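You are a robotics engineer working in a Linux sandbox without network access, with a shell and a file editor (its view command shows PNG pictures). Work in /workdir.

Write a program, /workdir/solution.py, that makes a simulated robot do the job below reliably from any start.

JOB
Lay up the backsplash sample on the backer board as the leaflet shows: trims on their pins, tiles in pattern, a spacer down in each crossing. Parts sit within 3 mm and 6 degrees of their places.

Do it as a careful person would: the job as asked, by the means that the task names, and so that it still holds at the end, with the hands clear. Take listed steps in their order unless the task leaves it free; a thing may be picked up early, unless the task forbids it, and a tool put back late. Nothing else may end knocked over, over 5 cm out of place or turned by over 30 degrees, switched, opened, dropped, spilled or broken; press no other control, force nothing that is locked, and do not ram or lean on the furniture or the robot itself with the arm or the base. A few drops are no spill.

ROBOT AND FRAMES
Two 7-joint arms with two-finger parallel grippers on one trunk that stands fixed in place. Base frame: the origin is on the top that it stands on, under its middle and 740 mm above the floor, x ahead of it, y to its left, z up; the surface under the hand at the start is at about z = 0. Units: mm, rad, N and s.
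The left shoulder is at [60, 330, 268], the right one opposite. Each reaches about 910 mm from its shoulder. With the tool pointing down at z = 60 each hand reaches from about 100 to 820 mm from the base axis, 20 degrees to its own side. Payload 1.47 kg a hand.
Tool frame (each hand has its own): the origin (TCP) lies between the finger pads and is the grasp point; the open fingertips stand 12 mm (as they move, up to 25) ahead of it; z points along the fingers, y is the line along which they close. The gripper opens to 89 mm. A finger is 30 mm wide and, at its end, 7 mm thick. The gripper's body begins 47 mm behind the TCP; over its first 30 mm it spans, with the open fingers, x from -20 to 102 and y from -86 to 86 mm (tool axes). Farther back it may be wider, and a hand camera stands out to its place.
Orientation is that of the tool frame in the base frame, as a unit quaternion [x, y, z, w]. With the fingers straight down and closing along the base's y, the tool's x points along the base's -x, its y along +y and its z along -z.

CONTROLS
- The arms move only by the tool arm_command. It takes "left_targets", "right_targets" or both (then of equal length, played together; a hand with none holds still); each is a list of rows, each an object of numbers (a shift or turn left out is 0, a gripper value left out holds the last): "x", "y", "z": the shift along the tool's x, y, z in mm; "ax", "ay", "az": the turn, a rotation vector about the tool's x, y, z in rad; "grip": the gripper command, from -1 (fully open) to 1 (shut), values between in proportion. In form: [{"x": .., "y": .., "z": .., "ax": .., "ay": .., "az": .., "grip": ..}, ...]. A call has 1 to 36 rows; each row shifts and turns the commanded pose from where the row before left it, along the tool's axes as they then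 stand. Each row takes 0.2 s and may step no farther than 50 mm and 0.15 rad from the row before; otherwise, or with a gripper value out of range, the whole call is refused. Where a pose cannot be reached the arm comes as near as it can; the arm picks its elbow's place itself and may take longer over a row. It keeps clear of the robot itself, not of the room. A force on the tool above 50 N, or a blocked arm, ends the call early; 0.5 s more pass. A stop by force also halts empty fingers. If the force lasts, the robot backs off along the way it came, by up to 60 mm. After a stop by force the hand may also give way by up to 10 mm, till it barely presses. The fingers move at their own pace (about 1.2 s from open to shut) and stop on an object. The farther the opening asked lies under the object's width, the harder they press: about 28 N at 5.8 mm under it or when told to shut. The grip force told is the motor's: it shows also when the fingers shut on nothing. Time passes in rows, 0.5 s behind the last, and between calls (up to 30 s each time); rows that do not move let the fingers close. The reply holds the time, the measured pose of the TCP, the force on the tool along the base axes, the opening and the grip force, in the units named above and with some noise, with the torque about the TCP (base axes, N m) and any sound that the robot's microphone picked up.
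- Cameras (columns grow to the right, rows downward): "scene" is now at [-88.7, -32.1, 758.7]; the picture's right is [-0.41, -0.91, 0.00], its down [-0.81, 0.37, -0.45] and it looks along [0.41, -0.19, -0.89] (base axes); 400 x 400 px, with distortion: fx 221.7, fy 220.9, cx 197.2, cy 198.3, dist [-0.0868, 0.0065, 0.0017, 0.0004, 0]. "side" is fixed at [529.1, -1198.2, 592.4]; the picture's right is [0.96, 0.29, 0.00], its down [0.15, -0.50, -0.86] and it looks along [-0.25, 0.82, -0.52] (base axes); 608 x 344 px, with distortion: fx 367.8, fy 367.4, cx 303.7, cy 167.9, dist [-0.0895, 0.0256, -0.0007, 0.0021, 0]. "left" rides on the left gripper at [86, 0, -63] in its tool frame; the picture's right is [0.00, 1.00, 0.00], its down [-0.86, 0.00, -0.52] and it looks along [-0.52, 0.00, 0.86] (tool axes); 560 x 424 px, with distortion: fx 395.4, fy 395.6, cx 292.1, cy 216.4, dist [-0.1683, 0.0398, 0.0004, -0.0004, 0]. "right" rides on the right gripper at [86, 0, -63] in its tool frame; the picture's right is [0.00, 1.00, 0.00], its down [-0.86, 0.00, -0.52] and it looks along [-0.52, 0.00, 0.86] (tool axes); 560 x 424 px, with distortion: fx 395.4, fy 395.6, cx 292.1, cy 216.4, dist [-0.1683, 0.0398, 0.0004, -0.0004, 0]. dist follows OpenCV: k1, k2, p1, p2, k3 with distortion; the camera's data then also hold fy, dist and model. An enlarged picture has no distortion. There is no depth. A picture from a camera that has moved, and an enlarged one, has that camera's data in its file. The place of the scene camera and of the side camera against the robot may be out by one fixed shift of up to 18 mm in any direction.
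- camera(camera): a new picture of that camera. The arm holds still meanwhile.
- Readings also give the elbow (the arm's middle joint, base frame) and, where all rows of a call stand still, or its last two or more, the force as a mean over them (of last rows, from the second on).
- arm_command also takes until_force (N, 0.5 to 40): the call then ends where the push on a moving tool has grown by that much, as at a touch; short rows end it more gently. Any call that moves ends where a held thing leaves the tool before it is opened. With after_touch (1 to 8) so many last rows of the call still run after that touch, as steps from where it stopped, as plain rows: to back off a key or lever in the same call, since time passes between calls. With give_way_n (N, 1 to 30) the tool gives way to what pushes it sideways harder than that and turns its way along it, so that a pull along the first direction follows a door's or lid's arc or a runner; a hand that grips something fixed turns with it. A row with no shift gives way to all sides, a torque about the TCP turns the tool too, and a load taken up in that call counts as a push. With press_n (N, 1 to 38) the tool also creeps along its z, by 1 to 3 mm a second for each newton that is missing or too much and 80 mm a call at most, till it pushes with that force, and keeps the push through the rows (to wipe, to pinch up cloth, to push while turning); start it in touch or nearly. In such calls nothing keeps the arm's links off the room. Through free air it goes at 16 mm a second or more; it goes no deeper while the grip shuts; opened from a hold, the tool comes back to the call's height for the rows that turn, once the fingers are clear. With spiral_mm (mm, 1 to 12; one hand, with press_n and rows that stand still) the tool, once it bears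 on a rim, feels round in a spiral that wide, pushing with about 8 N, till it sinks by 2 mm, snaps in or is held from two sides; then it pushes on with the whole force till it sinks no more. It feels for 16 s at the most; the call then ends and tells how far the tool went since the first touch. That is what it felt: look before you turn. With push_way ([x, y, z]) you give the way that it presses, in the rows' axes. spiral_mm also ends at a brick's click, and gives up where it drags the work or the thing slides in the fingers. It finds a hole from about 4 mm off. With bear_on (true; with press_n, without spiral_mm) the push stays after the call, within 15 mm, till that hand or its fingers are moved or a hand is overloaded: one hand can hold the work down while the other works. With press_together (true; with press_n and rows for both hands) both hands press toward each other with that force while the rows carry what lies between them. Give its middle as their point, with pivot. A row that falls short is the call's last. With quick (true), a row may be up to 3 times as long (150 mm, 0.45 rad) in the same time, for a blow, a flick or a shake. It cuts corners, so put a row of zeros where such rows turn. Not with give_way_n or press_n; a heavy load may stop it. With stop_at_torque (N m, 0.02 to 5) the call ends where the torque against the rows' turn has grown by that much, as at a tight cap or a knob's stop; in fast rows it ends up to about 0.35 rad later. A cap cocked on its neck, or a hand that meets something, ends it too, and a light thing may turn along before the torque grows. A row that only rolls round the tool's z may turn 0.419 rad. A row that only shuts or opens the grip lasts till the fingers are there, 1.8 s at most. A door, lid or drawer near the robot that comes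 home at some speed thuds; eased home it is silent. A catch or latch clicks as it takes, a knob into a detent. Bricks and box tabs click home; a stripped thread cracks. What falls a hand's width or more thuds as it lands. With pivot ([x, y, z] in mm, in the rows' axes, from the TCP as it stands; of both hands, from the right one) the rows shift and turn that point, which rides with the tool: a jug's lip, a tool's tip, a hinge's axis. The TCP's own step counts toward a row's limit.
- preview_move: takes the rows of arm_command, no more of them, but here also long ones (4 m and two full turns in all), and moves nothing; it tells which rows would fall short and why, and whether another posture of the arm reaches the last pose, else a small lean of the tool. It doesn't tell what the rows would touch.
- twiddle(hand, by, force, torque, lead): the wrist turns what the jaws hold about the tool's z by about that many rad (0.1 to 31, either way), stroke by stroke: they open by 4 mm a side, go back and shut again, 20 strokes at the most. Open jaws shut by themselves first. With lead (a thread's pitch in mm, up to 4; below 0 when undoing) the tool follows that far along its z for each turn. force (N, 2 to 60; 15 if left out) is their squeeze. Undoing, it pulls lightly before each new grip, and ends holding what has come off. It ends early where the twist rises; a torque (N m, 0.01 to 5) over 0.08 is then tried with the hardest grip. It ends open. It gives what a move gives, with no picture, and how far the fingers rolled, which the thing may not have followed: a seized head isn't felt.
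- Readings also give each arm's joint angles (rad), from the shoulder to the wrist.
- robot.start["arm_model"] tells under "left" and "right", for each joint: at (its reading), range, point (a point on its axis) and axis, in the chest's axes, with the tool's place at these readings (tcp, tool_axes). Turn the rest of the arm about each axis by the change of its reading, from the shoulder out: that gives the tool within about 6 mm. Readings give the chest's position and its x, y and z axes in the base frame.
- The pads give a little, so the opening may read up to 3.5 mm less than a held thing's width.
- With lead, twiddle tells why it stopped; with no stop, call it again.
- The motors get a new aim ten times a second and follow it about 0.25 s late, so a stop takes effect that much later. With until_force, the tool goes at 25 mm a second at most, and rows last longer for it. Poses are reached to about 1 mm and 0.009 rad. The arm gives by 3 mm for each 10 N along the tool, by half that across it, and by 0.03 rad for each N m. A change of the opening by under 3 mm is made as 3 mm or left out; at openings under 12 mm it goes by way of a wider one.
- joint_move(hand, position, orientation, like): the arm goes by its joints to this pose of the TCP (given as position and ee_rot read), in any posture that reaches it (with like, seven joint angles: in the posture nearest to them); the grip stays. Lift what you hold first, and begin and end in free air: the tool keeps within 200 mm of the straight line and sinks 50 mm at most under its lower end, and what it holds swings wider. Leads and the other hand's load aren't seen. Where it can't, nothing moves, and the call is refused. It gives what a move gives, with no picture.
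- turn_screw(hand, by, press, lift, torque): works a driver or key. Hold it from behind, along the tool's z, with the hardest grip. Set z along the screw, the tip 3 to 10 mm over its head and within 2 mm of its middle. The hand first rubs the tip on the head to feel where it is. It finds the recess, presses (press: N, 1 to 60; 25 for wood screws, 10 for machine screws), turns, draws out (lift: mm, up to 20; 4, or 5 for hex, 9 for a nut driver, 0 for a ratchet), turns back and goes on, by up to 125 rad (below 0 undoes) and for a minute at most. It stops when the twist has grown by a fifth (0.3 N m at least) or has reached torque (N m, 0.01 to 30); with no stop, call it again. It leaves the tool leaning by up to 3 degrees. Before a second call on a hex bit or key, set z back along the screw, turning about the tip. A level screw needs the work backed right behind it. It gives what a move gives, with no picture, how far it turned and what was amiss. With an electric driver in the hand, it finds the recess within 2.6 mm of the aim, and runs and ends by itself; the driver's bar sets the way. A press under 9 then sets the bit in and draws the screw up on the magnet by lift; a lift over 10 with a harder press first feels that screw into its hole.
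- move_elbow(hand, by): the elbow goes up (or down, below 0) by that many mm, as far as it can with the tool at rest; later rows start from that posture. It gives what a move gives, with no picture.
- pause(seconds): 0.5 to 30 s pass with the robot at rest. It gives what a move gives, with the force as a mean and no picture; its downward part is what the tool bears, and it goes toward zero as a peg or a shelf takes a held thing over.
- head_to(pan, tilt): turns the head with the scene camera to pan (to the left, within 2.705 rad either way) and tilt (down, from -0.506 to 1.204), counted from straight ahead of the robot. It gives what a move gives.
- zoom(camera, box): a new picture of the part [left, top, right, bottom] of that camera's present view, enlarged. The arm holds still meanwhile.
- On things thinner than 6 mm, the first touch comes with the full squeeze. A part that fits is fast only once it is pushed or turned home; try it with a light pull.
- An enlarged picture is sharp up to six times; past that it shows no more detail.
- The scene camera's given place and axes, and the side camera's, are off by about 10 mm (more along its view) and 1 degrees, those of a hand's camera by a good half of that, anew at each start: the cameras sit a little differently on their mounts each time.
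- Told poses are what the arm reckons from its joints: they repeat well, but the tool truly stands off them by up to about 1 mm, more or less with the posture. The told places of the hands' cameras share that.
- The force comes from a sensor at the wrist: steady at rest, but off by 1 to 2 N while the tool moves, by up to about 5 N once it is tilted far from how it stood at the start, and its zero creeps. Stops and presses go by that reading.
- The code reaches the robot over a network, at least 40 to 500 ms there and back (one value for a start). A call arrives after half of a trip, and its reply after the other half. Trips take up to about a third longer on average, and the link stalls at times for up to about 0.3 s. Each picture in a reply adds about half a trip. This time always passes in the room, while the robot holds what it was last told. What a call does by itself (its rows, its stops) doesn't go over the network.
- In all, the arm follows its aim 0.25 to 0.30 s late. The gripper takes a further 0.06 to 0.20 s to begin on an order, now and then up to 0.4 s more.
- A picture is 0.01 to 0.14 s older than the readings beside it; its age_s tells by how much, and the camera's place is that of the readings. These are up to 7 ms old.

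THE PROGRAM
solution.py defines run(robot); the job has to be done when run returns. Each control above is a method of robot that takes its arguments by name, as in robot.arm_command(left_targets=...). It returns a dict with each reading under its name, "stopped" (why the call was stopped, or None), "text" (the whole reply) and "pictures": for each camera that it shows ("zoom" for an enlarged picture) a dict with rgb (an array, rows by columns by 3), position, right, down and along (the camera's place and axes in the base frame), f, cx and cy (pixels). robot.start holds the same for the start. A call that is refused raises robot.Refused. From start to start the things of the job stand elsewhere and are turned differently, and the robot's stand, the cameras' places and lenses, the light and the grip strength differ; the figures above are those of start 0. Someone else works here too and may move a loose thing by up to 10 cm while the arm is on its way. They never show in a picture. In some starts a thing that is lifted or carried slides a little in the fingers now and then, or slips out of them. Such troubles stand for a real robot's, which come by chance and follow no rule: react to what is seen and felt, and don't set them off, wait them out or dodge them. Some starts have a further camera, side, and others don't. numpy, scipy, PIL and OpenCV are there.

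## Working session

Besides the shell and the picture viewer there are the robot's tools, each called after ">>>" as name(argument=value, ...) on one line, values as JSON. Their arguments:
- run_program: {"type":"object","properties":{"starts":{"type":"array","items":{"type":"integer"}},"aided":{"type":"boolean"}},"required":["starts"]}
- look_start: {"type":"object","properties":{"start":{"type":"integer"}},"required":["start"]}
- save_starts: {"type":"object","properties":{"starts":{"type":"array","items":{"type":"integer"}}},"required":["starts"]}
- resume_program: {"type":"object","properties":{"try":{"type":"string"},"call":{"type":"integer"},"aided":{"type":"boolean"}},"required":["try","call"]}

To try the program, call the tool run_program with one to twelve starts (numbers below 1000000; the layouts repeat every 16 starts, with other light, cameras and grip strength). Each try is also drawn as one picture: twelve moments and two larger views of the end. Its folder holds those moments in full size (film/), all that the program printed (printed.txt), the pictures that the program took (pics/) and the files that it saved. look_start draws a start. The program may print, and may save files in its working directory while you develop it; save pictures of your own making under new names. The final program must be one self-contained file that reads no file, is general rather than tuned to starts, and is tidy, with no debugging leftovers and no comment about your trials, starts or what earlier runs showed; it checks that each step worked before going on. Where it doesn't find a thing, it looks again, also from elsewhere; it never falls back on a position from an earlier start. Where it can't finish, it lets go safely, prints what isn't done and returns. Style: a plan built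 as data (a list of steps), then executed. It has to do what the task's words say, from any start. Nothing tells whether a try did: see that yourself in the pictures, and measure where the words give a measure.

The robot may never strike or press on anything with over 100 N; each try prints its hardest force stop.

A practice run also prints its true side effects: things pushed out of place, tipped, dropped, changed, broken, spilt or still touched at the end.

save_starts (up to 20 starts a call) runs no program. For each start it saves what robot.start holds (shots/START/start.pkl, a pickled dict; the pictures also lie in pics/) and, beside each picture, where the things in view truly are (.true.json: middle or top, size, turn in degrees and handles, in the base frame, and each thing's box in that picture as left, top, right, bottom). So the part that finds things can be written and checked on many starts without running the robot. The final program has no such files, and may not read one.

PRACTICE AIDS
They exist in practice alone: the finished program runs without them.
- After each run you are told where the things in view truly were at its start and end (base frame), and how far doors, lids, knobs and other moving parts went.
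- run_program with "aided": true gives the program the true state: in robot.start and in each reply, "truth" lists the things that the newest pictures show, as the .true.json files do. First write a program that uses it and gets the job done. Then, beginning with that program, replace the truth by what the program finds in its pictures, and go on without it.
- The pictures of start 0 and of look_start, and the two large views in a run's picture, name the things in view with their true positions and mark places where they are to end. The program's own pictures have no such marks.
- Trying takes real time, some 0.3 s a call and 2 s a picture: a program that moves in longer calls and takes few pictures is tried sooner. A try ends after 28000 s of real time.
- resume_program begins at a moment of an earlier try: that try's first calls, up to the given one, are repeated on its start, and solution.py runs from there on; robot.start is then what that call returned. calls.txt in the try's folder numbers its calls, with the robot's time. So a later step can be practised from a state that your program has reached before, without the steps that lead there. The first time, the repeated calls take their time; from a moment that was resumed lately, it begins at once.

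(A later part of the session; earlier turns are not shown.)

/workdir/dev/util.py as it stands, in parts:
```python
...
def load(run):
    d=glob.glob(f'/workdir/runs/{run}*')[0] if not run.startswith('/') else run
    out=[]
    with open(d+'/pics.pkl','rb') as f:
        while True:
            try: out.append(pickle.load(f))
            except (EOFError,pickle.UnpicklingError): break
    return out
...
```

```bash
cd /workdir && cat dev/hook.py dev/job.py dev/util.py dev/L dev/ed.py; ls dev runs; cat /tmp/t3.py
```

```text
# ---- development hooks (not part of the final program)
import pickle as _pickle, time as _time, traceback as _tb, functools as _ft
np.set_printoptions(precision=2, suppress=True, linewidth=220)
_LOG = open('log.txt', 'w', buffering=1)
_S = dict(t=0, n=0, job=None, calls=0)
def _log(*a):
    print(f"[{_S['t']:6.1f} c{_S['calls']}]", *a, file=_LOG)
def _p(T):
    if T is None: return 'None'
    u = np.degrees(untwist(inverse(level(T)) @ T @ (FINGERS_DOWN if T[2, 2] < 0 else np.eye(4)))[3:5])
    return f"({T[0,3]:.1f},{T[1,3]:.1f},{T[2,3]:.1f} y{np.degrees(heading(T)):.1f}" + (f" tilt{u[0]:.1f},{u[1]:.1f})" if np.abs(u).max() > 0.45 else ")")
class _Robot:
    def __init__(s, r): s._r = r; s.start = r.start; s.Refused = r.Refused
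    def __getattr__(s, name):
        f = getattr(s._r, name)
        def call(**kw):
            _S['calls'] += 1
            try: r = f(**kw)
            except s.Refused as e:
                _log('REFUSED', name, str(e)[:250]); raise
            _S['t'] = r.get('t', _S['t'])
            if name == 'preview_move':
                if 'fall short' in r['text']: _log('PREVIEW', r['text'][:400].replace('\n', ' '))
            elif name in ('camera', 'zoom'): _S['last'] = r
            else:
                h = kw.get('hand') or ('left' if 'left_targets' in kw else 'right')
                T = frame_of(r[h + '_position'], Rotation.from_quat(r[h + '_ee_rot']).as_matrix().T)
                extra = {k: v for k, v in kw.items() if k in ('until_force', 'press_n', 'spiral_mm')}
                if name == 'joint_move': extra = 'dq %.2f' % np.abs(np.array(kw['like']) - r[h + '_joint angles']).max()
                snd = [l for l in r['text'].split('\n') if any(w in l.lower() for w in ('sound', 'thud', 'click', 'crack', 'heard'))]
                _log('   .', name[:5], h[0], len(kw.get(h + '_targets', [])), _p(T), 'w', r[h + '_width'], 'F', r[h + '_ft_force'], 'q', np.round(r[h + '_joint angles'], 2).tolist(), extra or '', ('STOP ' + str(r['stopped'])) if r['stopped'] else '', snd or '')
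            return r
        return call
def _wrap(cls, name, show):
    f = getattr(cls, name)
    @_ft.wraps(f)
    def g(self, *a, **k):
        t = _time.process_time()
        r = f(self, *a, **k)
        try:
            m = show(self, r, *a, **k)
            if m is not None: _log(name, m, '[cpu %.2f]' % (_time.process_time() - t))
        except Exception as e: _log(name, 'logfail', repr(e))
        return r
    setattr(cls, name, g)
def _save_picture(arm, pic):
    _S['n'] += 1; pic.n = _S['n']; j = _S['job']
    shot = dict(_S['last']['pictures'][arm.side]); ok, png = cv2.imencode('.png', shot.pop('rgb'))
    state = dict(n=pic.n, t=_S['t'], side=arm.side, shot=shot, png=png, tool=arm.tool, opening=arm.opening, mount=arm.mount, grey=arm.grey, armboard=arm.board, angles=arm.angles,
                 board=j.board, leaflet=j.leaflet, loose=[(p.kind.name, p.at, p.seen_from) for p in j.loose], laid={s.name: a for s, a in j.laid.items()}, truth=_S['last'].get('truth'))
    with open('pics.pkl', 'ab') as f: _pickle.dump(state, f)
    return f"#{pic.n} {arm.side}"
_wrap(Arm, 'picture', _save_picture)
_wrap(Bench, 'spot_board', lambda s, r, pic: f"#{pic.n} {_p(r[0])} {r[1]:.2f}")
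_wrap(Bench, 'fit_board', lambda s, r, pic, guess, *a, **k: f"#{pic.n} hits {r.hits}/{r.match.in_view} pin{r.pinning} d {untwist(inverse(pic.tool) @ r.at @ inverse(guess) @ pic.tool) * (1, 1, 1, 57.3, 57.3, 57.3)}")
_wrap(Bench, 'calibrate', lambda s, r, arm, views: f"{arm.side} {untwist(arm.mount) * (1, 1, 1, 57.3, 57.3, 57.3)} board {_p(arm.board)} res {[round(float(np.median(np.abs(p.errors(m, arm.board)))), 2) for p, m in views]}")
_wrap(Bench, 'find_leaflet', lambda s, r, pics: _p(inverse(s.board) @ s.leaflet))
_wrap(Bench, 'note', lambda s, r, pic, w=None: (f'wanted {_p(w.at)} ' if w else '') + f"#{pic.n} " + ' '.join(f"{k.name[:5]}:{sum(p.kind is k for p in s.loose)}" for k in KINDS))
_wrap(Bench, 'survey', lambda s, r: '\n' + '\n'.join(f"        {p.kind.name} {_p(p.at)} from {p.seen_from:.0f}" for p in s.loose))
_wrap(Mover, 'enter', lambda s, r, routes: f"{len(routes)} routes -> " + (f"{r.arm.side} cost {r.cost:.1f} " + ' '.join(_p(t) for t in r.stops) if r else 'NONE'))
_wrap(Mover, 'travel', lambda s, r, arm, q, goal: None if r else f"FAILED {arm.side} {_p(goal)} {q}")
_init = Bench.__init__
def _init2(self, robot):
    _S['job'] = self; _init(self, robot)
Bench.__init__ = _init2
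_sb = Setback.__init__
def _sb2(self, *a):
    _sb(self, *a); _log('SETBACK', *a)
Setback.__init__ = _sb2
def _truth(j, kindname=None, near=None):
    t = _S['last'].get('truth')
    if not t or near is None: return ''
    b = [x for x in t if x['name'] != 'backer board']
    if not b: return ''
    x = min(b, key=lambda x: norm(np.array(x['centre'][:2]) - near[:2, 3]))
    return f" TRUE {x['centre']} y{x['yaw']} t{x['tilt']}"
def _fit(f): return f"{f.hits}/{f.match.in_view} pin{f.pinning}"
_pf = Picture.fit
def _pf2(self, *a, **k):
    r = _pf(self, *a, **k); _S.setdefault('fits', []).append(r); _S['fits'] = _S['fits'][-50:]; return r
Picture.fit = _pf2
def _best(at): return next((_fit(f) for f in _S['fits'][::-1] if f.at is at), _fit(_S['fits'][-1]))
_wrap(Handler, 'in_hand', lambda s, r, pic: f"#{pic.n} hold {_p(s.held.hold)} {_best(r)}")
_wrap(Handler, 'pick_up', lambda s, r, route: f"{route.part.kind.name} {_p(route.part.at)} hold {_p(route.hold)} w {route.arm.opening}" + _truth(s, near=route.part.at))
_wrap(Job, 'line_up', lambda s, r, place: f"goal {_p(r)} from {_p(s.held.arm.tool)}")
_wrap(Arm, 'feel_down', lambda s, r, by, force: f"by {by:.1f} short {r:.1f}")
_wrap(Job, 'gauge', lambda s, r, pic, part: f"#{pic.n} {part.kind.name} {_p(r[0])} {_fit(_S['fits'][-1])}" + _truth(s, near=part.at))
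_wrap(Handler, 'move_aside', lambda s, r, *a: f"-> {r}")
_wrap(Handler, 'drag', lambda s, r, part, shift: f"{shift} -> {r} {_p(part.at)}")
_wrap(Handler, 'drag_clear', lambda s, r, *a: f"-> {r}")
_wrap(Job, 'carry_out', lambda s, r, step: f"===== {step.name}: " + (f"{_p(s.laid[step])} misfit {s.misfit(step, s.laid[step]):.2f}" if r is None else f"FAILED {r}"))
_run = run
def run(robot):
    try: _run(_Robot(robot))
    except Exception: _log(_tb.format_exc()); print(_tb.format_exc()[-600:])
    print(_S['t'], _S['n'], 'cpu %.0f' % _time.process_time(), 'setbacks', open('log.txt').read().count('SETBACK'))
import sys,pickle,time,json,glob; sys.path[:0]=['/workdir','/workdir/dev']
from main import *
import main
from sheet import sheet
np.set_printoptions(precision=2,suppress=True,linewidth=220)
def P(T):
    if T is None: return 'None'
    return f"({T[0,3]:.1f},{T[1,3]:.1f},{T[2,3]:.1f} y{np.degrees(heading(T)):.1f})"
class FakeRobot:
    def __init__(s,n): s.start=pickle.load(open(f'/workdir/shots/{n}/start.pkl','rb'))
def draw(pic,items,scale=1.0,base=None):
    im=cv2.resize(pic.rgb,None,fx=scale,fy=scale,interpolation=cv2.INTER_CUBIC) if base is None else base
    for it,col in items:
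        if isinstance(it,Solid):
            sk=outline(it,(0,0,0),2); f=np.einsum('nfk,nk->nf',sk[:,2:4],pic.eye-sk[:,0])>0
            px=pic.pixels(sk[f[:,0]!=f[:,1],0])
        elif isinstance(it,Fit):
            for p in it.match.pixels: cv2.circle(im,tuple(np.rint(((p+.5)*scale-.5)*4).astype(int)),3,(255,255,0),-1,cv2.LINE_AA,2)
            px=pic.pixels(apply(it.at,it.match.points))
        else: px=pic.pixels(it)
        for p in px: cv2.circle(im,tuple(np.rint(((p+.5)*scale-.5)*4).astype(int)),3,col,-1,cv2.LINE_AA,2)
    return im
def load(run):
    d=glob.glob(f'/workdir/runs/{run}*')[0] if not run.startswith('/') else run
    out=[]
    with open(d+'/pics.pkl','rb') as f:
        while True:
            try: out.append(pickle.load(f))
            except (EOFError,pickle.UnpicklingError): break
    return out
def restore(s,cls=None,calib=None):
    b=(cls or getattr(main,'Job',Bench))(FakeRobot(0))
    arm=b.arms[s['side']=='right']
    c=calib or s
    arm.tool,arm.opening,arm.mount,arm.grey,arm.board=s['tool'],s['opening'],c['mount'],c['grey'],c['armboard']
    arm.aim=arm.tool; arm.angles=s['angles']
    b.board,b.leaflet=c['board'],c['leaflet']
    if b.leaflet is not None: b.tall+=[CARD.at(b.leaflet),CARD_FOOT.at(b.leaflet)]; b.floor=0.5
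    if b.board is not None:
        b.cells=apply(b.board,lattice(np.arange(-600,601,40),np.arange(-440,441,40),(0,))); b.is_table=np.zeros(len(b.cells),bool)
    K={k.name:k for k in KINDS}; S={t.name:t for t in PLAN}
    b.loose=[Part(K[n],at,d) for n,at,d in s['loose']]; b.laid={S[n]:at for n,at in s['laid'].items()}
    pic=Picture(dict(s['shot'],rgb=cv2.imdecode(s['png'],1)),arm); pic.n=s['n']
    return b,pic
#!/bin/bash
# usage: L run [from-time] [to-time] ; hides plain calls unless V=1
f=$(ls -d /workdir/runs/$1*|head -1)/log.txt
awk -v a=${2:-0} -v b=${3:-99999} '{t=substr($0,2,6)+0; if($0~/^\[/) on=(t>=a&&t<=b); if(on) print}' $f | { if [ -z "$V" ]; then grep -v '^\[[^]]*\]    \. ' ; else cat; fi; } | sed -e 's/ \[cpu 0\.[0-9]*\]//' -e 's/ q \[[^]]*\]//' -e 's/  */ /g' | cut -c1-${W:-170}
def sub(f,a,b,n=1):
    import glob
    f=glob.glob(f'/workdir/src/{f}*')[0] if '/' not in f else f
    s=open(f).read(); assert s.count(a)>=1,(f,a); assert n==0 or s.count(a)==1,('many',f,a); open(f,'w').write(s.replace(a,b))
def block(f,start,end,new):
    """replace from the text start up to (not including) the text end"""
    import glob
    f=glob.glob(f'/workdir/src/{f}*')[0] if '/' not in f else f
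    s=open(f).read(); i=s.index(start); j=s.index(end,i+1) if end else len(s); open(f,'w').write(s[:i]+new+s[j:])
dev:
L
base.py
build.py
bundle0.py
cam.py
ed.py
hook.py
job.py
kin0.py
only_survey.py
sheet.py
t_kin.py
util.py

runs:
002_start0
003_start0
004_start0
005_start13
006_start0
007_start1
007_start2
007_start3
007_start6
008_start100
008_start101
008_start103
008_start104
008_start106
008_start107
009_start0
009_start100
009_start103
010_start0
010_start100
010_start103
import sys; sys.path.insert(0,'/workdir/dev')
from util import *
for run in sys.argv[1:]:
    S=load(run); b,pic=restore(S[-1]); b.note(pic); print([k.name for k in b.lacking()],end=" ")
    for arm in b.arms:
        be=np.sign(arm.base[1])*np.radians(95); arm.rest=arm.angles=arm.posture(arm.polar_pose(400,be,400,be),0.0); arm.aim=arm.tool=arm.tool_at(arm.rest)
    b.worktop=Delaunay([p[:2] for p in (*b.board_points(b.board),*(q.at[:3,3] for q in b.loose))]); b.is_table[:]=True
    out=[]
    for step in PLAN:
        t=time.time()
        place=b.board@b.target(step); parts=[p for p in b.loose if p.kind is step.kind]
        w=next(b.ways([r for p in parts for r in b.carry_routes(p,place)]),None)
        if w is None:
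            part=parts[0]; g=b.possible(b.carry_routes(part)); spot=None
            for k,s in enumerate(itertools.islice(b.free_spots(part,(part.at+place)[:3,3]/2),120)):
                if g and b.possible(b.carry_routes(Part(part.kind,s),place,True)) and b.possible(b.carry_routes(part,s)): spot=s; break
            out.append(f'NONE[{step.name} {P(part.at)} grasp={g} spot={P(spot)} k={k} {time.time()-t:.0f}s]')
        else:
            r,q=w; part=r.part; b.active=r.arm
            out.append(f"{r.arm.side[0]}{'F' if q is not None and abs(q[4])>1 else ''}{r.cost:.0f}"+(f'({time.time()-t:.0f}s)' if time.time()-t>1.5 else ''))
        b.loose.remove(part); b.laid[step]=step.place
    print(run,P(b.board),' '.join(out))
```

```bash
cd /workdir && V=1 W=150 dev/L 010_start103 229 399 | grep -v "fit_board\|in_hand\|line_up\|feel_down\|note " | awk '{print}' | head -120; ls runs/010_start103 runs/010_start103/film
```

```text
[ 229.2 c130] . arm_c l 22 (215.5,-68.6,40.8 y-43.6) w 50.0 F [0.1, 0.2, -0.8] 
[ 231.2 c131] . arm_c l 7 (215.9,-68.7,25.9 y-43.6) w 50.0 F [0.5, 0.0, 0.2] {'until_force': 4} STOP stopped in row 6 (left hand): the force on the to
[ 232.4 c132] . arm_c l 1 (215.8,-68.8,25.9 y-43.6) w 54.2 F [0.2, -0.1, 0.2] 
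[ 233.4 c133] . arm_c l 1 (215.5,-67.8,50.0 y-43.6) w 54.2 F [0.5, 0.5, -0.4] 
[ 233.4 c133] move_aside -> True
[ 234.6 c134] . arm_c l 2 (216.2,-68.2,100.7 y-43.6) w 62.3 F [0.4, -0.1, -0.2] 
[ 234.6 c135] PREVIEW left hand would fall short: row 14 (row 14: the arm would meet the other arm; short by 15.0 mm and 0.052 rad; no clear posture r
[ 236.7 c136] . arm_c l 5 (288.6,25.6,99.8 y-79.4) w 62.3 F [0.3, 0.4, 0.1] 
[ 236.7 c137] PREVIEW left hand would fall short: row 19 (row 19: the arm would meet the other arm; short by 14.0 mm and 0.0 rad; no clear posture rea
[ 238.9 c138] . arm_c l 5 (215.9,-68.6,100.2 y-43.5) w 62.3 F [0.4, 0.1, 0.0] 
[ 238.9 c139] PREVIEW left hand would fall short: row 23 (row 23: the arm would meet the other arm; short by 16.0 mm and 0.14 rad; no clear posture re
[ 240.9 c140] . arm_c l 5 (288.1,26.1,100.5 y-79.4) w 62.3 F [0.9, 0.0, 0.0] 
[ 240.9 c141] PREVIEW left hand would fall short: row 28 (row 28: the arm would meet the other arm; short by 15.0 mm and 0.122 rad; no clear posture r
[ 243.2 c142] . joint l 0 (215.7,-69.0,99.8 y-43.4) w 62.3 F [0.4, 0.2, 0.1] dq 0.08 
[ 243.2 c143] PREVIEW left hand would fall short: row 14 (row 14: the arm would meet the other arm; short by 15.0 mm and 0.035 rad; no clear posture r
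[ 244.4 c144] . arm_c l 1 (205.5,-58.2,100.2 y-43.4) w 62.3 F [0.5, 0.1, 0.1] 
[ 244.4 c145] enter 160 routes -> left cost 2.5 (205.1,-58.3,100.0 y-43.6) (205.1,-58.3,25.5 y-43.6) (205.1,-58.3,70.5 y-43.6) (221.1,-262.6,70.5 y-88
[ 244.4 c146] picture #32 left
[ 246.2 c147] . arm_c l 1 (216.4,-67.8,99.5 y-43.4) w 62.3 F [0.1, 0.0, -0.1] 
[ 246.2 c148] PREVIEW left hand would fall short: row 14 (row 14: the arm would meet the other arm; short by 15.0 mm and 0.052 rad; no clear posture r
[ 247.5 c149] . arm_c l 1 (216.3,-67.7,99.6 y-43.4) w 62.3 F [0.3, 0.0, 0.0] 
[ 247.5 c150] PREVIEW left hand would fall short: row 23 (row 23: the arm would meet the other arm; short by 15.0 mm and 0.122 rad; no clear posture r
[ 248.7 c151] . joint l 0 (216.3,-67.8,99.6 y-43.4) w 62.3 F [0.2, 0.0, 0.0] dq 0.09 
[ 248.7 c152] PREVIEW left hand would fall short: row 14 (row 14: the arm would meet the other arm; short by 15.0 mm and 0.052 rad; no clear posture r
[ 250.0 c153] . arm_c l 1 (205.0,-57.7,99.7 y-43.4) w 62.3 F [0.5, -0.1, 0.0] 
[ 250.0 c154] enter 32 routes -> left cost 2.5 (205.1,-57.4,100.0 y-43.4) (205.1,-57.4,25.5 y-43.4) (205.1,-57.4,70.5 y-43.4) (221.1,-262.6,70.5 y-88.
[ 251.4 c155] . arm_c l 2 (205.2,-58.0,53.9 y-43.5) w 62.3 F [0.2, 0.2, 0.1] 
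[ 251.4 c156] picture #33 left
[ 254.7 c157] . arm_c l 10 (205.3,-57.8,25.6 y-43.4) w 62.3 F [0.2, 0.0, 0.0] {'until_force': 5} 
[ 256.6 c158] . arm_c l 1 (205.2,-57.9,25.9 y-43.4) w 50.0 F [0.3, 0.1, 0.3] 
[ 256.6 c158] pick_up white tile (215.8,-67.6,0.0 y-43.5) hold (-15.0,0.0,25.5 y0.0) w 50.0 TRUE [217.0, -70.0, 5.0] y136.0 t0
[ 260.2 c159] . arm_c l 14 (221.3,-262.9,53.2 y-88.5) w 50.0 F [0.1, 0.1, -1.1] 
[ 260.2 c160] picture #34 left
[ 261.6 c161] . arm_c l 1 (220.7,-266.3,51.5 y-88.5) w 50.0 F [0.1, 0.2, -0.8] 
[ 263.9 c162] . arm_c l 6 (221.1,-266.1,38.6 y-88.5) w 50.0 F [0.6, 0.3, 0.7] {'until_force': 4} STOP stopped in row 6 (left hand): the force on the t
[ 264.9 c163] . arm_c l 1 (221.4,-263.6,39.0 y-88.4) w 50.0 F [0.2, 0.1, -0.8] 
[ 266.0 c164] . arm_c l 1 (221.3,-263.9,39.3 y-88.5) w 54.2 F [0.4, 0.2, 0.1] 
[ 267.0 c165] . arm_c l 1 (221.2,-263.2,62.4 y-88.5) w 54.2 F [0.6, 0.1, -0.2] 
[ 267.0 c166] picture #35 left
[ 267.0 c166] gauge #35 white tile (-107.4,-54.8,11.6 y-0.2) 107/107 pin37 TRUE [222.0, -280.0, 17.0] y92.0 t0
[ 268.6 c167] . arm_c l 2 (267.6,-277.1,60.9 y-88.1) w 14.3 F [0.4, 0.1, 0.1] 
[ 268.6 c168] enter 4 routes -> left cost 0.0 (267.1,-276.5,60.5 y-88.1) (267.1,-276.5,40.5 y-88.1) (249.1,-277.1,40.5 y-88.1)
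[ 271.1 c169] . arm_c l 7 (267.1,-276.6,40.6 y-88.1) w 14.3 F [0.2, 0.1, 0.1] {'until_force': 5} 
[ 273.3 c170] . arm_c l 7 (248.8,-277.1,40.1 y-88.1) w 14.3 F [0.8, 0.1, -0.4] {'until_force': 6} 
[ 273.3 c171] picture #36 left
[ 273.3 c171] gauge #36 white tile (-106.1,-67.5,11.4 y0.1) 70/71 pin22 TRUE [209.0, -281.0, 17.0] y92.0 t0
[ 274.9 c172] . arm_c l 2 (246.6,-277.0,39.8 y-88.1) w 14.3 F [0.9, -0.2, -0.2] {'until_force': 6} 
[ 274.9 c173] picture #37 left
[ 274.9 c173] gauge #37 white tile (-106.2,-69.6,11.5 y0.1) 69/70 pin21 TRUE [207.0, -281.0, 17.0] y92.0 t0
[ 276.5 c174] . arm_c l 2 (249.3,-276.3,75.2 y-88.1) w 14.3 F [-0.2, 0.1, -0.4] 
[ 276.5 c175] picture #38 left
[ 276.5 c175] gauge #38 white tile (-106.5,-69.6,11.6 y0.0) 82/83 pin25 TRUE [207.0, -281.0, 17.0] y92.0 t0
[ 276.5 c175] SETBACK the white tile is off its place
[ 278.0 c176] . arm_c l 1 (249.6,-276.9,100.2 y-88.1) w 14.3 F [0.6, 0.1, 0.2] 
[ 278.0 c176] enter 32 routes -> NONE
[ 278.0 c176] move_aside -> False
[ 279.6 c177] . arm_c l 2 (236.4,-277.9,102.5 y-84.5) w 0.0 F [0.5, 0.1, -0.4] 
[ 279.6 c178] REFUSED joint_move it found no way there; nothing moved
[ 279.6 c178] travel FAILED left (206.8,-279.8,108.6 y-76.5) [ 1.33 0.65 -0. 1.48 0. 1.02 0. ]
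[ 279.6 c179] REFUSED joint_move it found no way there; nothing moved
[ 279.6 c179] travel FAILED left (206.8,-279.8,108.6 y13.5) [ 1.33 0.65 -0. 1.48 0. 1.02 1.57]
[ 281.6 c180] . arm_c l 3 (207.1,-281.0,111.3 y-76.2 tilt0.1,-20.3) w 0.0 F [0.8, 0.4, 0.2] 
[ 281.6 c181] enter 12 routes -> left cost 1.8 (207.1,-280.7,110.5 y-76.5 tilt-0.0,-20.1) (207.1,-280.7,50.5 y-76.5 tilt-0.0,-20.1) (237.1,-279.9,50.5
[ 281.6 c182] picture #39 left
[ 283.5 c183] . arm_c l 3 (206.9,-280.3,110.1 y-76.2 tilt0.1,-14.4) w 0.0 F [0.7, 0.5, 0.0] 
[ 283.5 c184] REFUSED joint_move it found no way there; nothing moved
[ 283.5 c184] travel FAILED left (206.7,-279.4,108.6 y-76.5) [ 1.34 0.65 -0. 1.48 0. 1.02 0. ]
[ 283.5 c185] REFUSED joint_move it found no way there; nothing moved
[ 283.5 c185] travel FAILED left (206.7,-279.4,108.6 y13.5) [ 1.33 0.65 -0. 1.48 0. 1.02 1.57]
[ 285.2 c186] . arm_c l 1 (206.6,-280.0,110.5 y-76.0 tilt-0.4,-19.7) w 0.0 F [0.5, 0.5, -0.2] 
[ 285.2 c187] enter 12 routes -> left cost 1.8 (206.9,-280.3,110.5 y-76.5 tilt0.0,-20.1) (206.9,-280.3,50.5 y-76.5 tilt0.0,-20.1) (236.9,-279.5,50.5 y
[ 286.6 c188] . arm_c l 2 (206.6,-280.0,55.0 y-76.2 tilt0.1,-19.9) w 0.0 F [0.3, 0.8, -0.1] 
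[ 288.2 c189] . arm_c l 5 (206.5,-280.1,49.1 y-76.3 tilt0.2,-19.8) w 0.0 F [0.2, 0.6, 0.1] {'until_force': 3} STOP stopped in row 4 (left hand): the f
[ 290.1 c190] . arm_c l 6 (236.6,-280.8,49.2 y-76.2 tilt0.0,-20.0) w 0.0 F [-0.3, 1.3, 4.5] {'press_n': 4} 
[ 291.3 c191] . arm_c l 2 (236.6,-279.1,105.3 y-76.3 tilt0.1,-20.0) w 0.0 F [0.3, 1.0, -0.2] 
[ 291.3 c191] SETBACK the left hand did not get where it was sent
[ 292.8 c192] . arm_c l 3 (236.9,-277.9,113.1 y-88.2) w 61.6 F [0.4, 0.0, -0.1] 
[ 292.8 c193] PREVIEW left hand would fall short: row 6 (row 6: the arm would meet the other arm; short by 7.0 mm and 0.0 rad; no clear posture reache
[ 294.0 c194] . arm_c l 1 (236.5,-278.1,112.3 y-88.1) w 61.6 F [0.3, 0.3, -0.3] 
[ 295.0 c195] . arm_c l 1 (236.8,-278.1,112.5 y-88.1) w 61.6 F [0.3, 0.2, -0.3] 
[ 295.0 c196] PREVIEW left hand would fall short: row 20, 21, 22, 23, 24, 25 (row 20: the arm would meet the other arm; short by 1.0 mm and 0.122 rad;
[ 296.2 c197] . arm_c l 1 (236.1,-262.4,113.2 y-88.1) w 61.6 F [0.7, 0.0, -0.1] 
[ 296.2 c198] enter 32 routes -> left cost 2.6 (236.1,-263.6,112.0 y-87.9) (236.1,-263.6,37.5 y-87.9) (236.1,-263.6,70.5 y-87.9) (221.1,-262.6,70.5 y-
[ 296.2 c199] picture #40 left
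[ 298.3 c200] . arm_c l 2 (231.7,-280.3,112.4 y-98.8) w 61.6 F [0.2, 0.1, -0.3] 
[ 298.3 c201] PREVIEW left hand would fall short: row 7 (row 7: the arm would meet the other arm; short by 5.0 mm and 0.087 rad; no clear posture reac
[ 298.3 c202] REFUSED joint_move it found no way there; nothing moved
[ 298.3 c202] travel FAILED left (231.6,-281.5,112.0 y-98.6) [ 1.3 0.67 -0. 1.42 0. 1.04 -0.42]
[ 299.8 c203] . arm_c l 1 (233.7,-265.6,112.1 y-98.8) w 61.6 F [0.2, 0.2, -0.2] 
[ 299.8 c204] enter 32 routes -> left cost 2.2 (233.8,-266.6,112.0 y-98.6) (233.8,-266.6,37.5 y-98.6) (233.8,-266.6,70.5 y-98.6) (221.1,-262.6,70.5 y-
[ 301.3 c205] . arm_c l 2 (233.6,-265.9,66.3 y-98.8) w 61.6 F [0.2, 0.0, -0.2] 
[ 301.3 c206] picture #41 left
[ 304.6 c207] . arm_c l 10 (233.7,-265.8,38.1 y-98.8) w 61.6 F [0.3, 0.1, -0.1] {'until_force': 5} 
[ 306.7 c208] . arm_c l 1 (233.7,-265.9,38.4 y-98.8) w 50.0 F [0.2, 0.4, 0.1] 
[ 306.7 c208] pick_up white tile (231.6,-281.4,12.0 y-98.5) hold (-15.0,0.0,25.5 y0.0) w 50.0 TRUE [232.0, -283.0, 17.0] y81.0 t0
[ 309.1 c209] . arm_c l 7 (221.2,-261.3,53.2 y-88.5) w 50.0 F [0.4, -0.1, -1.1] 
[ 309.1 c210] picture #42 left
[ 310.5 c211] . arm_c l 1 (222.1,-261.8,51.2 y-88.7) w 50.0 F [0.2, 0.3, -1.1] 
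[ 311.5 c212] . arm_c l 1 (221.2,-263.0,51.0 y-88.7) w 50.0 F [0.2, 0.1, -0.7] 
[ 314.0 c213] . arm_c l 6 (221.2,-263.9,38.6 y-88.7) w 50.0 F [0.0, 1.2, 1.4] {'until_force': 4} STOP stopped in row 6 (left hand): the force on the t
[ 315.0 c214] . arm_c l 1 (220.7,-260.9,39.1 y-88.7) w 50.0 F [0.5, -0.1, -0.6] 
[ 316.0 c215] . arm_c l 1 (222.3,-260.9,38.6 y-88.7) w 50.0 F [0.1, -0.1, -1.0] 
[ 317.4 c216] . arm_c l 1 (221.4,-261.8,39.0 y-88.5) w 54.2 F [0.5, -0.1, 0.0] 
[ 318.5 c217] . arm_c l 1 (221.6,-261.7,63.4 y-88.5) w 54.2 F [0.4, -0.2, -0.2] 
[ 318.5 c218] picture #43 left
[ 318.5 c218] gauge #43 white tile (-109.2,-53.9,11.5 y0.2) 107/107 pin37 TRUE [223.0, -278.0, 17.0] y92.0 t0
[ 320.1 c219] . arm_c l 2 (268.9,-274.4,60.6 y-88.5) w 14.3 F [0.2, 0.0, 0.0] 
[ 320.1 c220] enter 4 routes -> left cost 0.0 (268.1,-274.5,60.5 y-88.1) (268.1,-274.5,40.5 y-88.1) (249.2,-275.2,40.5 y-88.1)
[ 322.5 c221] . arm_c l 7 (268.4,-274.5,39.9 y-88.5) w 14.3 F [0.4, 0.3, 0.1] {'until_force': 5} 
[ 324.7 c222] . arm_c l 7 (249.8,-275.7,40.0 y-88.5) w 14.3 F [0.7, 0.2, -0.4] {'until_force': 6} 
[ 324.7 c223] picture #44 left
[ 324.7 c223] gauge #44 white tile (-108.0,-66.5,11.5 y-0.3) 70/71 pin22 TRUE [210.0, -279.0, 17.0] y92.0 t0
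[ 326.3 c224] . arm_c l 2 (246.7,-275.7,40.1 y-88.5) w 14.3 F [0.5, 0.2, 0.0] {'until_force': 6} 
[ 326.3 c225] picture #45 left
[ 326.3 c225] gauge #45 white tile (-108.0,-69.7,11.5 y-0.3) 70/71 pin22 TRUE [207.0, -279.0, 17.0] y92.0 t0
[ 327.9 c226] . arm_c l 2 (249.2,-274.8,74.6 y-88.5) w 14.3 F [0.3, 0.5, -0.5] 
[ 327.9 c227] picture #46 left
[ 327.9 c227] gauge #46 white tile (-108.2,-69.6,11.6 y-0.4) 80/83 pin23 TRUE [207.0, -279.0, 17.0] y92.0 t0
[ 327.9 c227] carry_out ===== row 1, left white tile: (-108.2,-69.6,12.0 y-0.4) misfit 0.38 [cpu 2.46]
[ 329.4 c228] . arm_c l 1 (249.3,-275.8,99.1 y-88.5) w 14.3 F [0.4, 0.5, -0.4] 
runs/010_start103:
calls.txt
film
film.png
log.txt
pics
pics.pkl
printed.txt
solution.py

runs/010_start103/film:
00_0s.png
01_35s.png
02_60s.png
03_107s.png
04_156s.png
05_229s.png
06_285s.png
07_399s.png
08_553s.png
09_722s.png
10_801s.png
11_917s.png
```

```bash
cd /workdir && ls shots | head -40; python3 - <<'E'
import json,glob
for f in sorted(glob.glob('/workdir/shots/7/pics/*.true.json')):
    d=json.load(open(f))
    print(f, type(d))
    it = d if isinstance(d,list) else d.get('things',d)
    print(set(x['name'] for x in it))
E
```

```text
0
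1
10
11
12
13
14
15
2
3
4
5
6
7
8
9
/workdir/shots/7/pics/000_left.true.json <class 'dict'>
{'edge trim', 'liner tile', 'wall tile', 'backer board', 'cross spacer'}
/workdir/shots/7/pics/000_right.true.json <class 'dict'>
{'edge trim', 'liner tile', 'wall tile', 'backer board', 'cross spacer'}
/workdir/shots/7/pics/000_scene.true.json <class 'dict'>
{'edge trim', 'liner tile', 'wall tile', 'backer board', 'cross spacer'}
/workdir/shots/7/pics/000_side.true.json <class 'dict'>
{'edge trim', 'liner tile', 'wall tile', 'backer board', 'cross spacer'}
```

```bash
cd /workdir && python3 - <<'E'
import sys; sys.path.insert(0,'dev')
import cv2,glob,numpy as np
fs=['04_156s','05_229s','06_285s','07_399s']
ims=[cv2.imread(f'runs/010_start103/film/{f}.png') for f in fs]
print(ims[0].shape)
o=np.vstack([np.hstack(ims[:2]),np.hstack(ims[2:])])
s=1400/o.shape[1]
cv2.imwrite('/tmp/a.png',cv2.resize(o,None,fx=s,fy=s,interpolation=cv2.INTER_AREA))
E
V=1 W=120 dev/L 010_start103 0 400 | grep " joint \| arm_c . [0-9][0-9] " | sed -e 's/ w .*//' | awk '{printf "%s | ", $0} NR%2==0{print ""}'
```

```text
(400, 640, 3)
[ 5.6 c3] . joint r 0 (25.2,-728.5,400.0 y-95.2) | [ 8.0 c4] . joint l 0 (499.9,531.8,383.5 y-42.7 tilt0.6,2.2) | 
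[ 11.1 c5] . joint l 0 (26.4,728.8,399.7 y94.6) | [ 13.3 c6] . joint l 0 (365.2,582.6,383.5 y3.1) | 
[ 16.1 c7] . joint l 0 (436.7,229.2,367.3 y-88.4) | [ 18.2 c8] . joint l 0 (191.4,-29.8,350.1 y-179.9) | 
[ 24.4 c10] . joint l 0 (288.6,-240.6,350.0 y60.0) | [ 27.8 c12] . joint l 0 (597.4,199.4,386.0 y71.7) | 
[ 29.9 c13] . joint l 0 (421.7,642.0,404.9 y83.7) | [ 32.6 c14] . joint l 0 (26.2,728.5,400.1 y94.6) | 
[ 35.3 c15] . joint r 0 (274.6,-515.1,349.6 y-124.3) | [ 39.1 c17] . joint r 0 (343.2,-310.6,350.5 y42.2) | 
[ 42.3 c19] . joint r 0 (281.8,-486.3,159.8 y87.7) | [ 48.4 c23] . joint r 0 (318.3,-413.1,160.4 y-61.3) | 
[ 51.3 c25] . joint r 0 (282.1,-486.2,159.8 y-152.9) | [ 55.1 c27] . joint r 0 (25.3,-728.4,400.0 y-94.9) | 
[ 57.2 c28] . joint l 0 (428.3,619.1,398.4 y-3.3 tilt0.5,0.1) | [ 60.2 c29] . joint l 0 (566.1,166.0,381.3 y-101.1) | 
[ 62.2 c30] . joint l 0 (219.5,-237.3,349.6 y160.8) | [ 65.6 c32] . joint l 0 (182.9,-102.9,260.4 y160.8) | 
[ 71.3 c33] . joint l 0 (288.9,-169.9,350.1 y52.9) | [ 73.3 c35] . joint l 0 (281.9,-266.6,159.7 y47.2) | 
[ 78.8 c39] . joint l 0 (281.7,-266.3,159.5 y-84.6) | [ 82.7 c41] . joint l 0 (245.5,-266.8,159.9 y149.3) | 
[ 93.0 c43] . joint l 0 (255.4,30.3,289.9 y89.8) | [ 96.5 c45] . joint l 0 (422.1,454.0,346.2 y92.3) | 
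[ 99.0 c46] . joint l 0 (24.7,728.7,400.0 y95.0) | [ 100.6 c47] . joint r 0 (81.4,-728.1,290.2 y-120.0) | 
[ 103.8 c49] . joint r 0 (607.4,-668.7,290.0 y0.0) | [ 109.8 c52] . joint r 0 (195.0,-823.0,99.8 y22.8) | 
[ 123.2 c65] . joint r 0 (132.9,-802.6,99.8 y23.0) | [ 129.5 c72] . arm_c r 10 (135.1,-801.9,28.1 y22.8) | 
[ 139.4 c74] . arm_c r 36 (310.1,-212.3,73.3 y3.6) | [ 152.0 c84] . joint r 0 (262.0,-484.5,109.4 y-58.9) | 
[ 154.1 c85] . joint r 0 (4.5,-581.5,99.8 y-119.3) | [ 160.5 c92] . arm_c r 10 (4.9,-581.4,28.0 y-119.2) | 
[ 167.0 c94] . arm_c r 18 (281.4,-553.6,54.6 y-178.3) | [ 177.4 c102] . joint r 0 (24.7,-728.8,400.1 y-95.3) | 
[ 181.4 c104] . joint l 0 (457.7,479.8,243.0 y7.2) | [ 183.8 c105] . joint l 0 (288.3,24.8,99.5 y-79.8) | 
[ 188.5 c107] . joint l 0 (288.4,25.5,99.8 y100.6) | [ 191.1 c109] . joint l 0 (127.0,63.8,99.8 y10.4) | 
[ 196.5 c111] . joint l 0 (577.8,-65.7,99.8 y-163.4) | [ 201.9 c113] . joint l 0 (127.0,63.3,100.0 y10.4) | 
[ 204.9 c115] . joint l 0 (577.8,-65.2,100.1 y16.4) | [ 208.1 c117] . joint l 0 (288.0,25.1,99.9 y100.3) | 
[ 212.8 c119] . joint l 0 (288.2,24.7,100.3 y-79.6) | [ 215.7 c121] . joint l 0 (578.3,-65.2,100.0 y16.6) | 
[ 222.1 c128] . arm_c l 10 (578.1,-67.2,25.8 y16.6) | [ 229.2 c130] . arm_c l 22 (215.5,-68.6,40.8 y-43.6) | 
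[ 243.2 c142] . joint l 0 (215.7,-69.0,99.8 y-43.4) | [ 248.7 c151] . joint l 0 (216.3,-67.8,99.6 y-43.4) | 
[ 254.7 c157] . arm_c l 10 (205.3,-57.8,25.6 y-43.4) | [ 260.2 c159] . arm_c l 14 (221.3,-262.9,53.2 y-88.5) | 
[ 304.6 c207] . arm_c l 10 (233.7,-265.8,38.1 y-98.8) | [ 332.2 c229] . joint l 0 (617.0,164.3,220.9 y-27.8 tilt3.0,1.0) | 
[ 335.0 c230] . joint l 0 (447.0,648.0,323.5 y33.9 tilt3.0,0.7) | [ 336.9 c231] . joint l 0 (25.4,727.5,400.3 y94.9) | 
[ 342.0 c233] . joint r 0 (258.0,-706.4,99.8 y177.3) | [ 348.4 c240] . arm_c r 10 (258.4,-705.7,26.0 y177.4) | 
[ 358.3 c242] . arm_c r 36 (241.2,-510.2,70.6 y68.8) | [ 378.6 c262] . arm_c r 10 (227.7,-494.9,37.9 y92.3) | 
```

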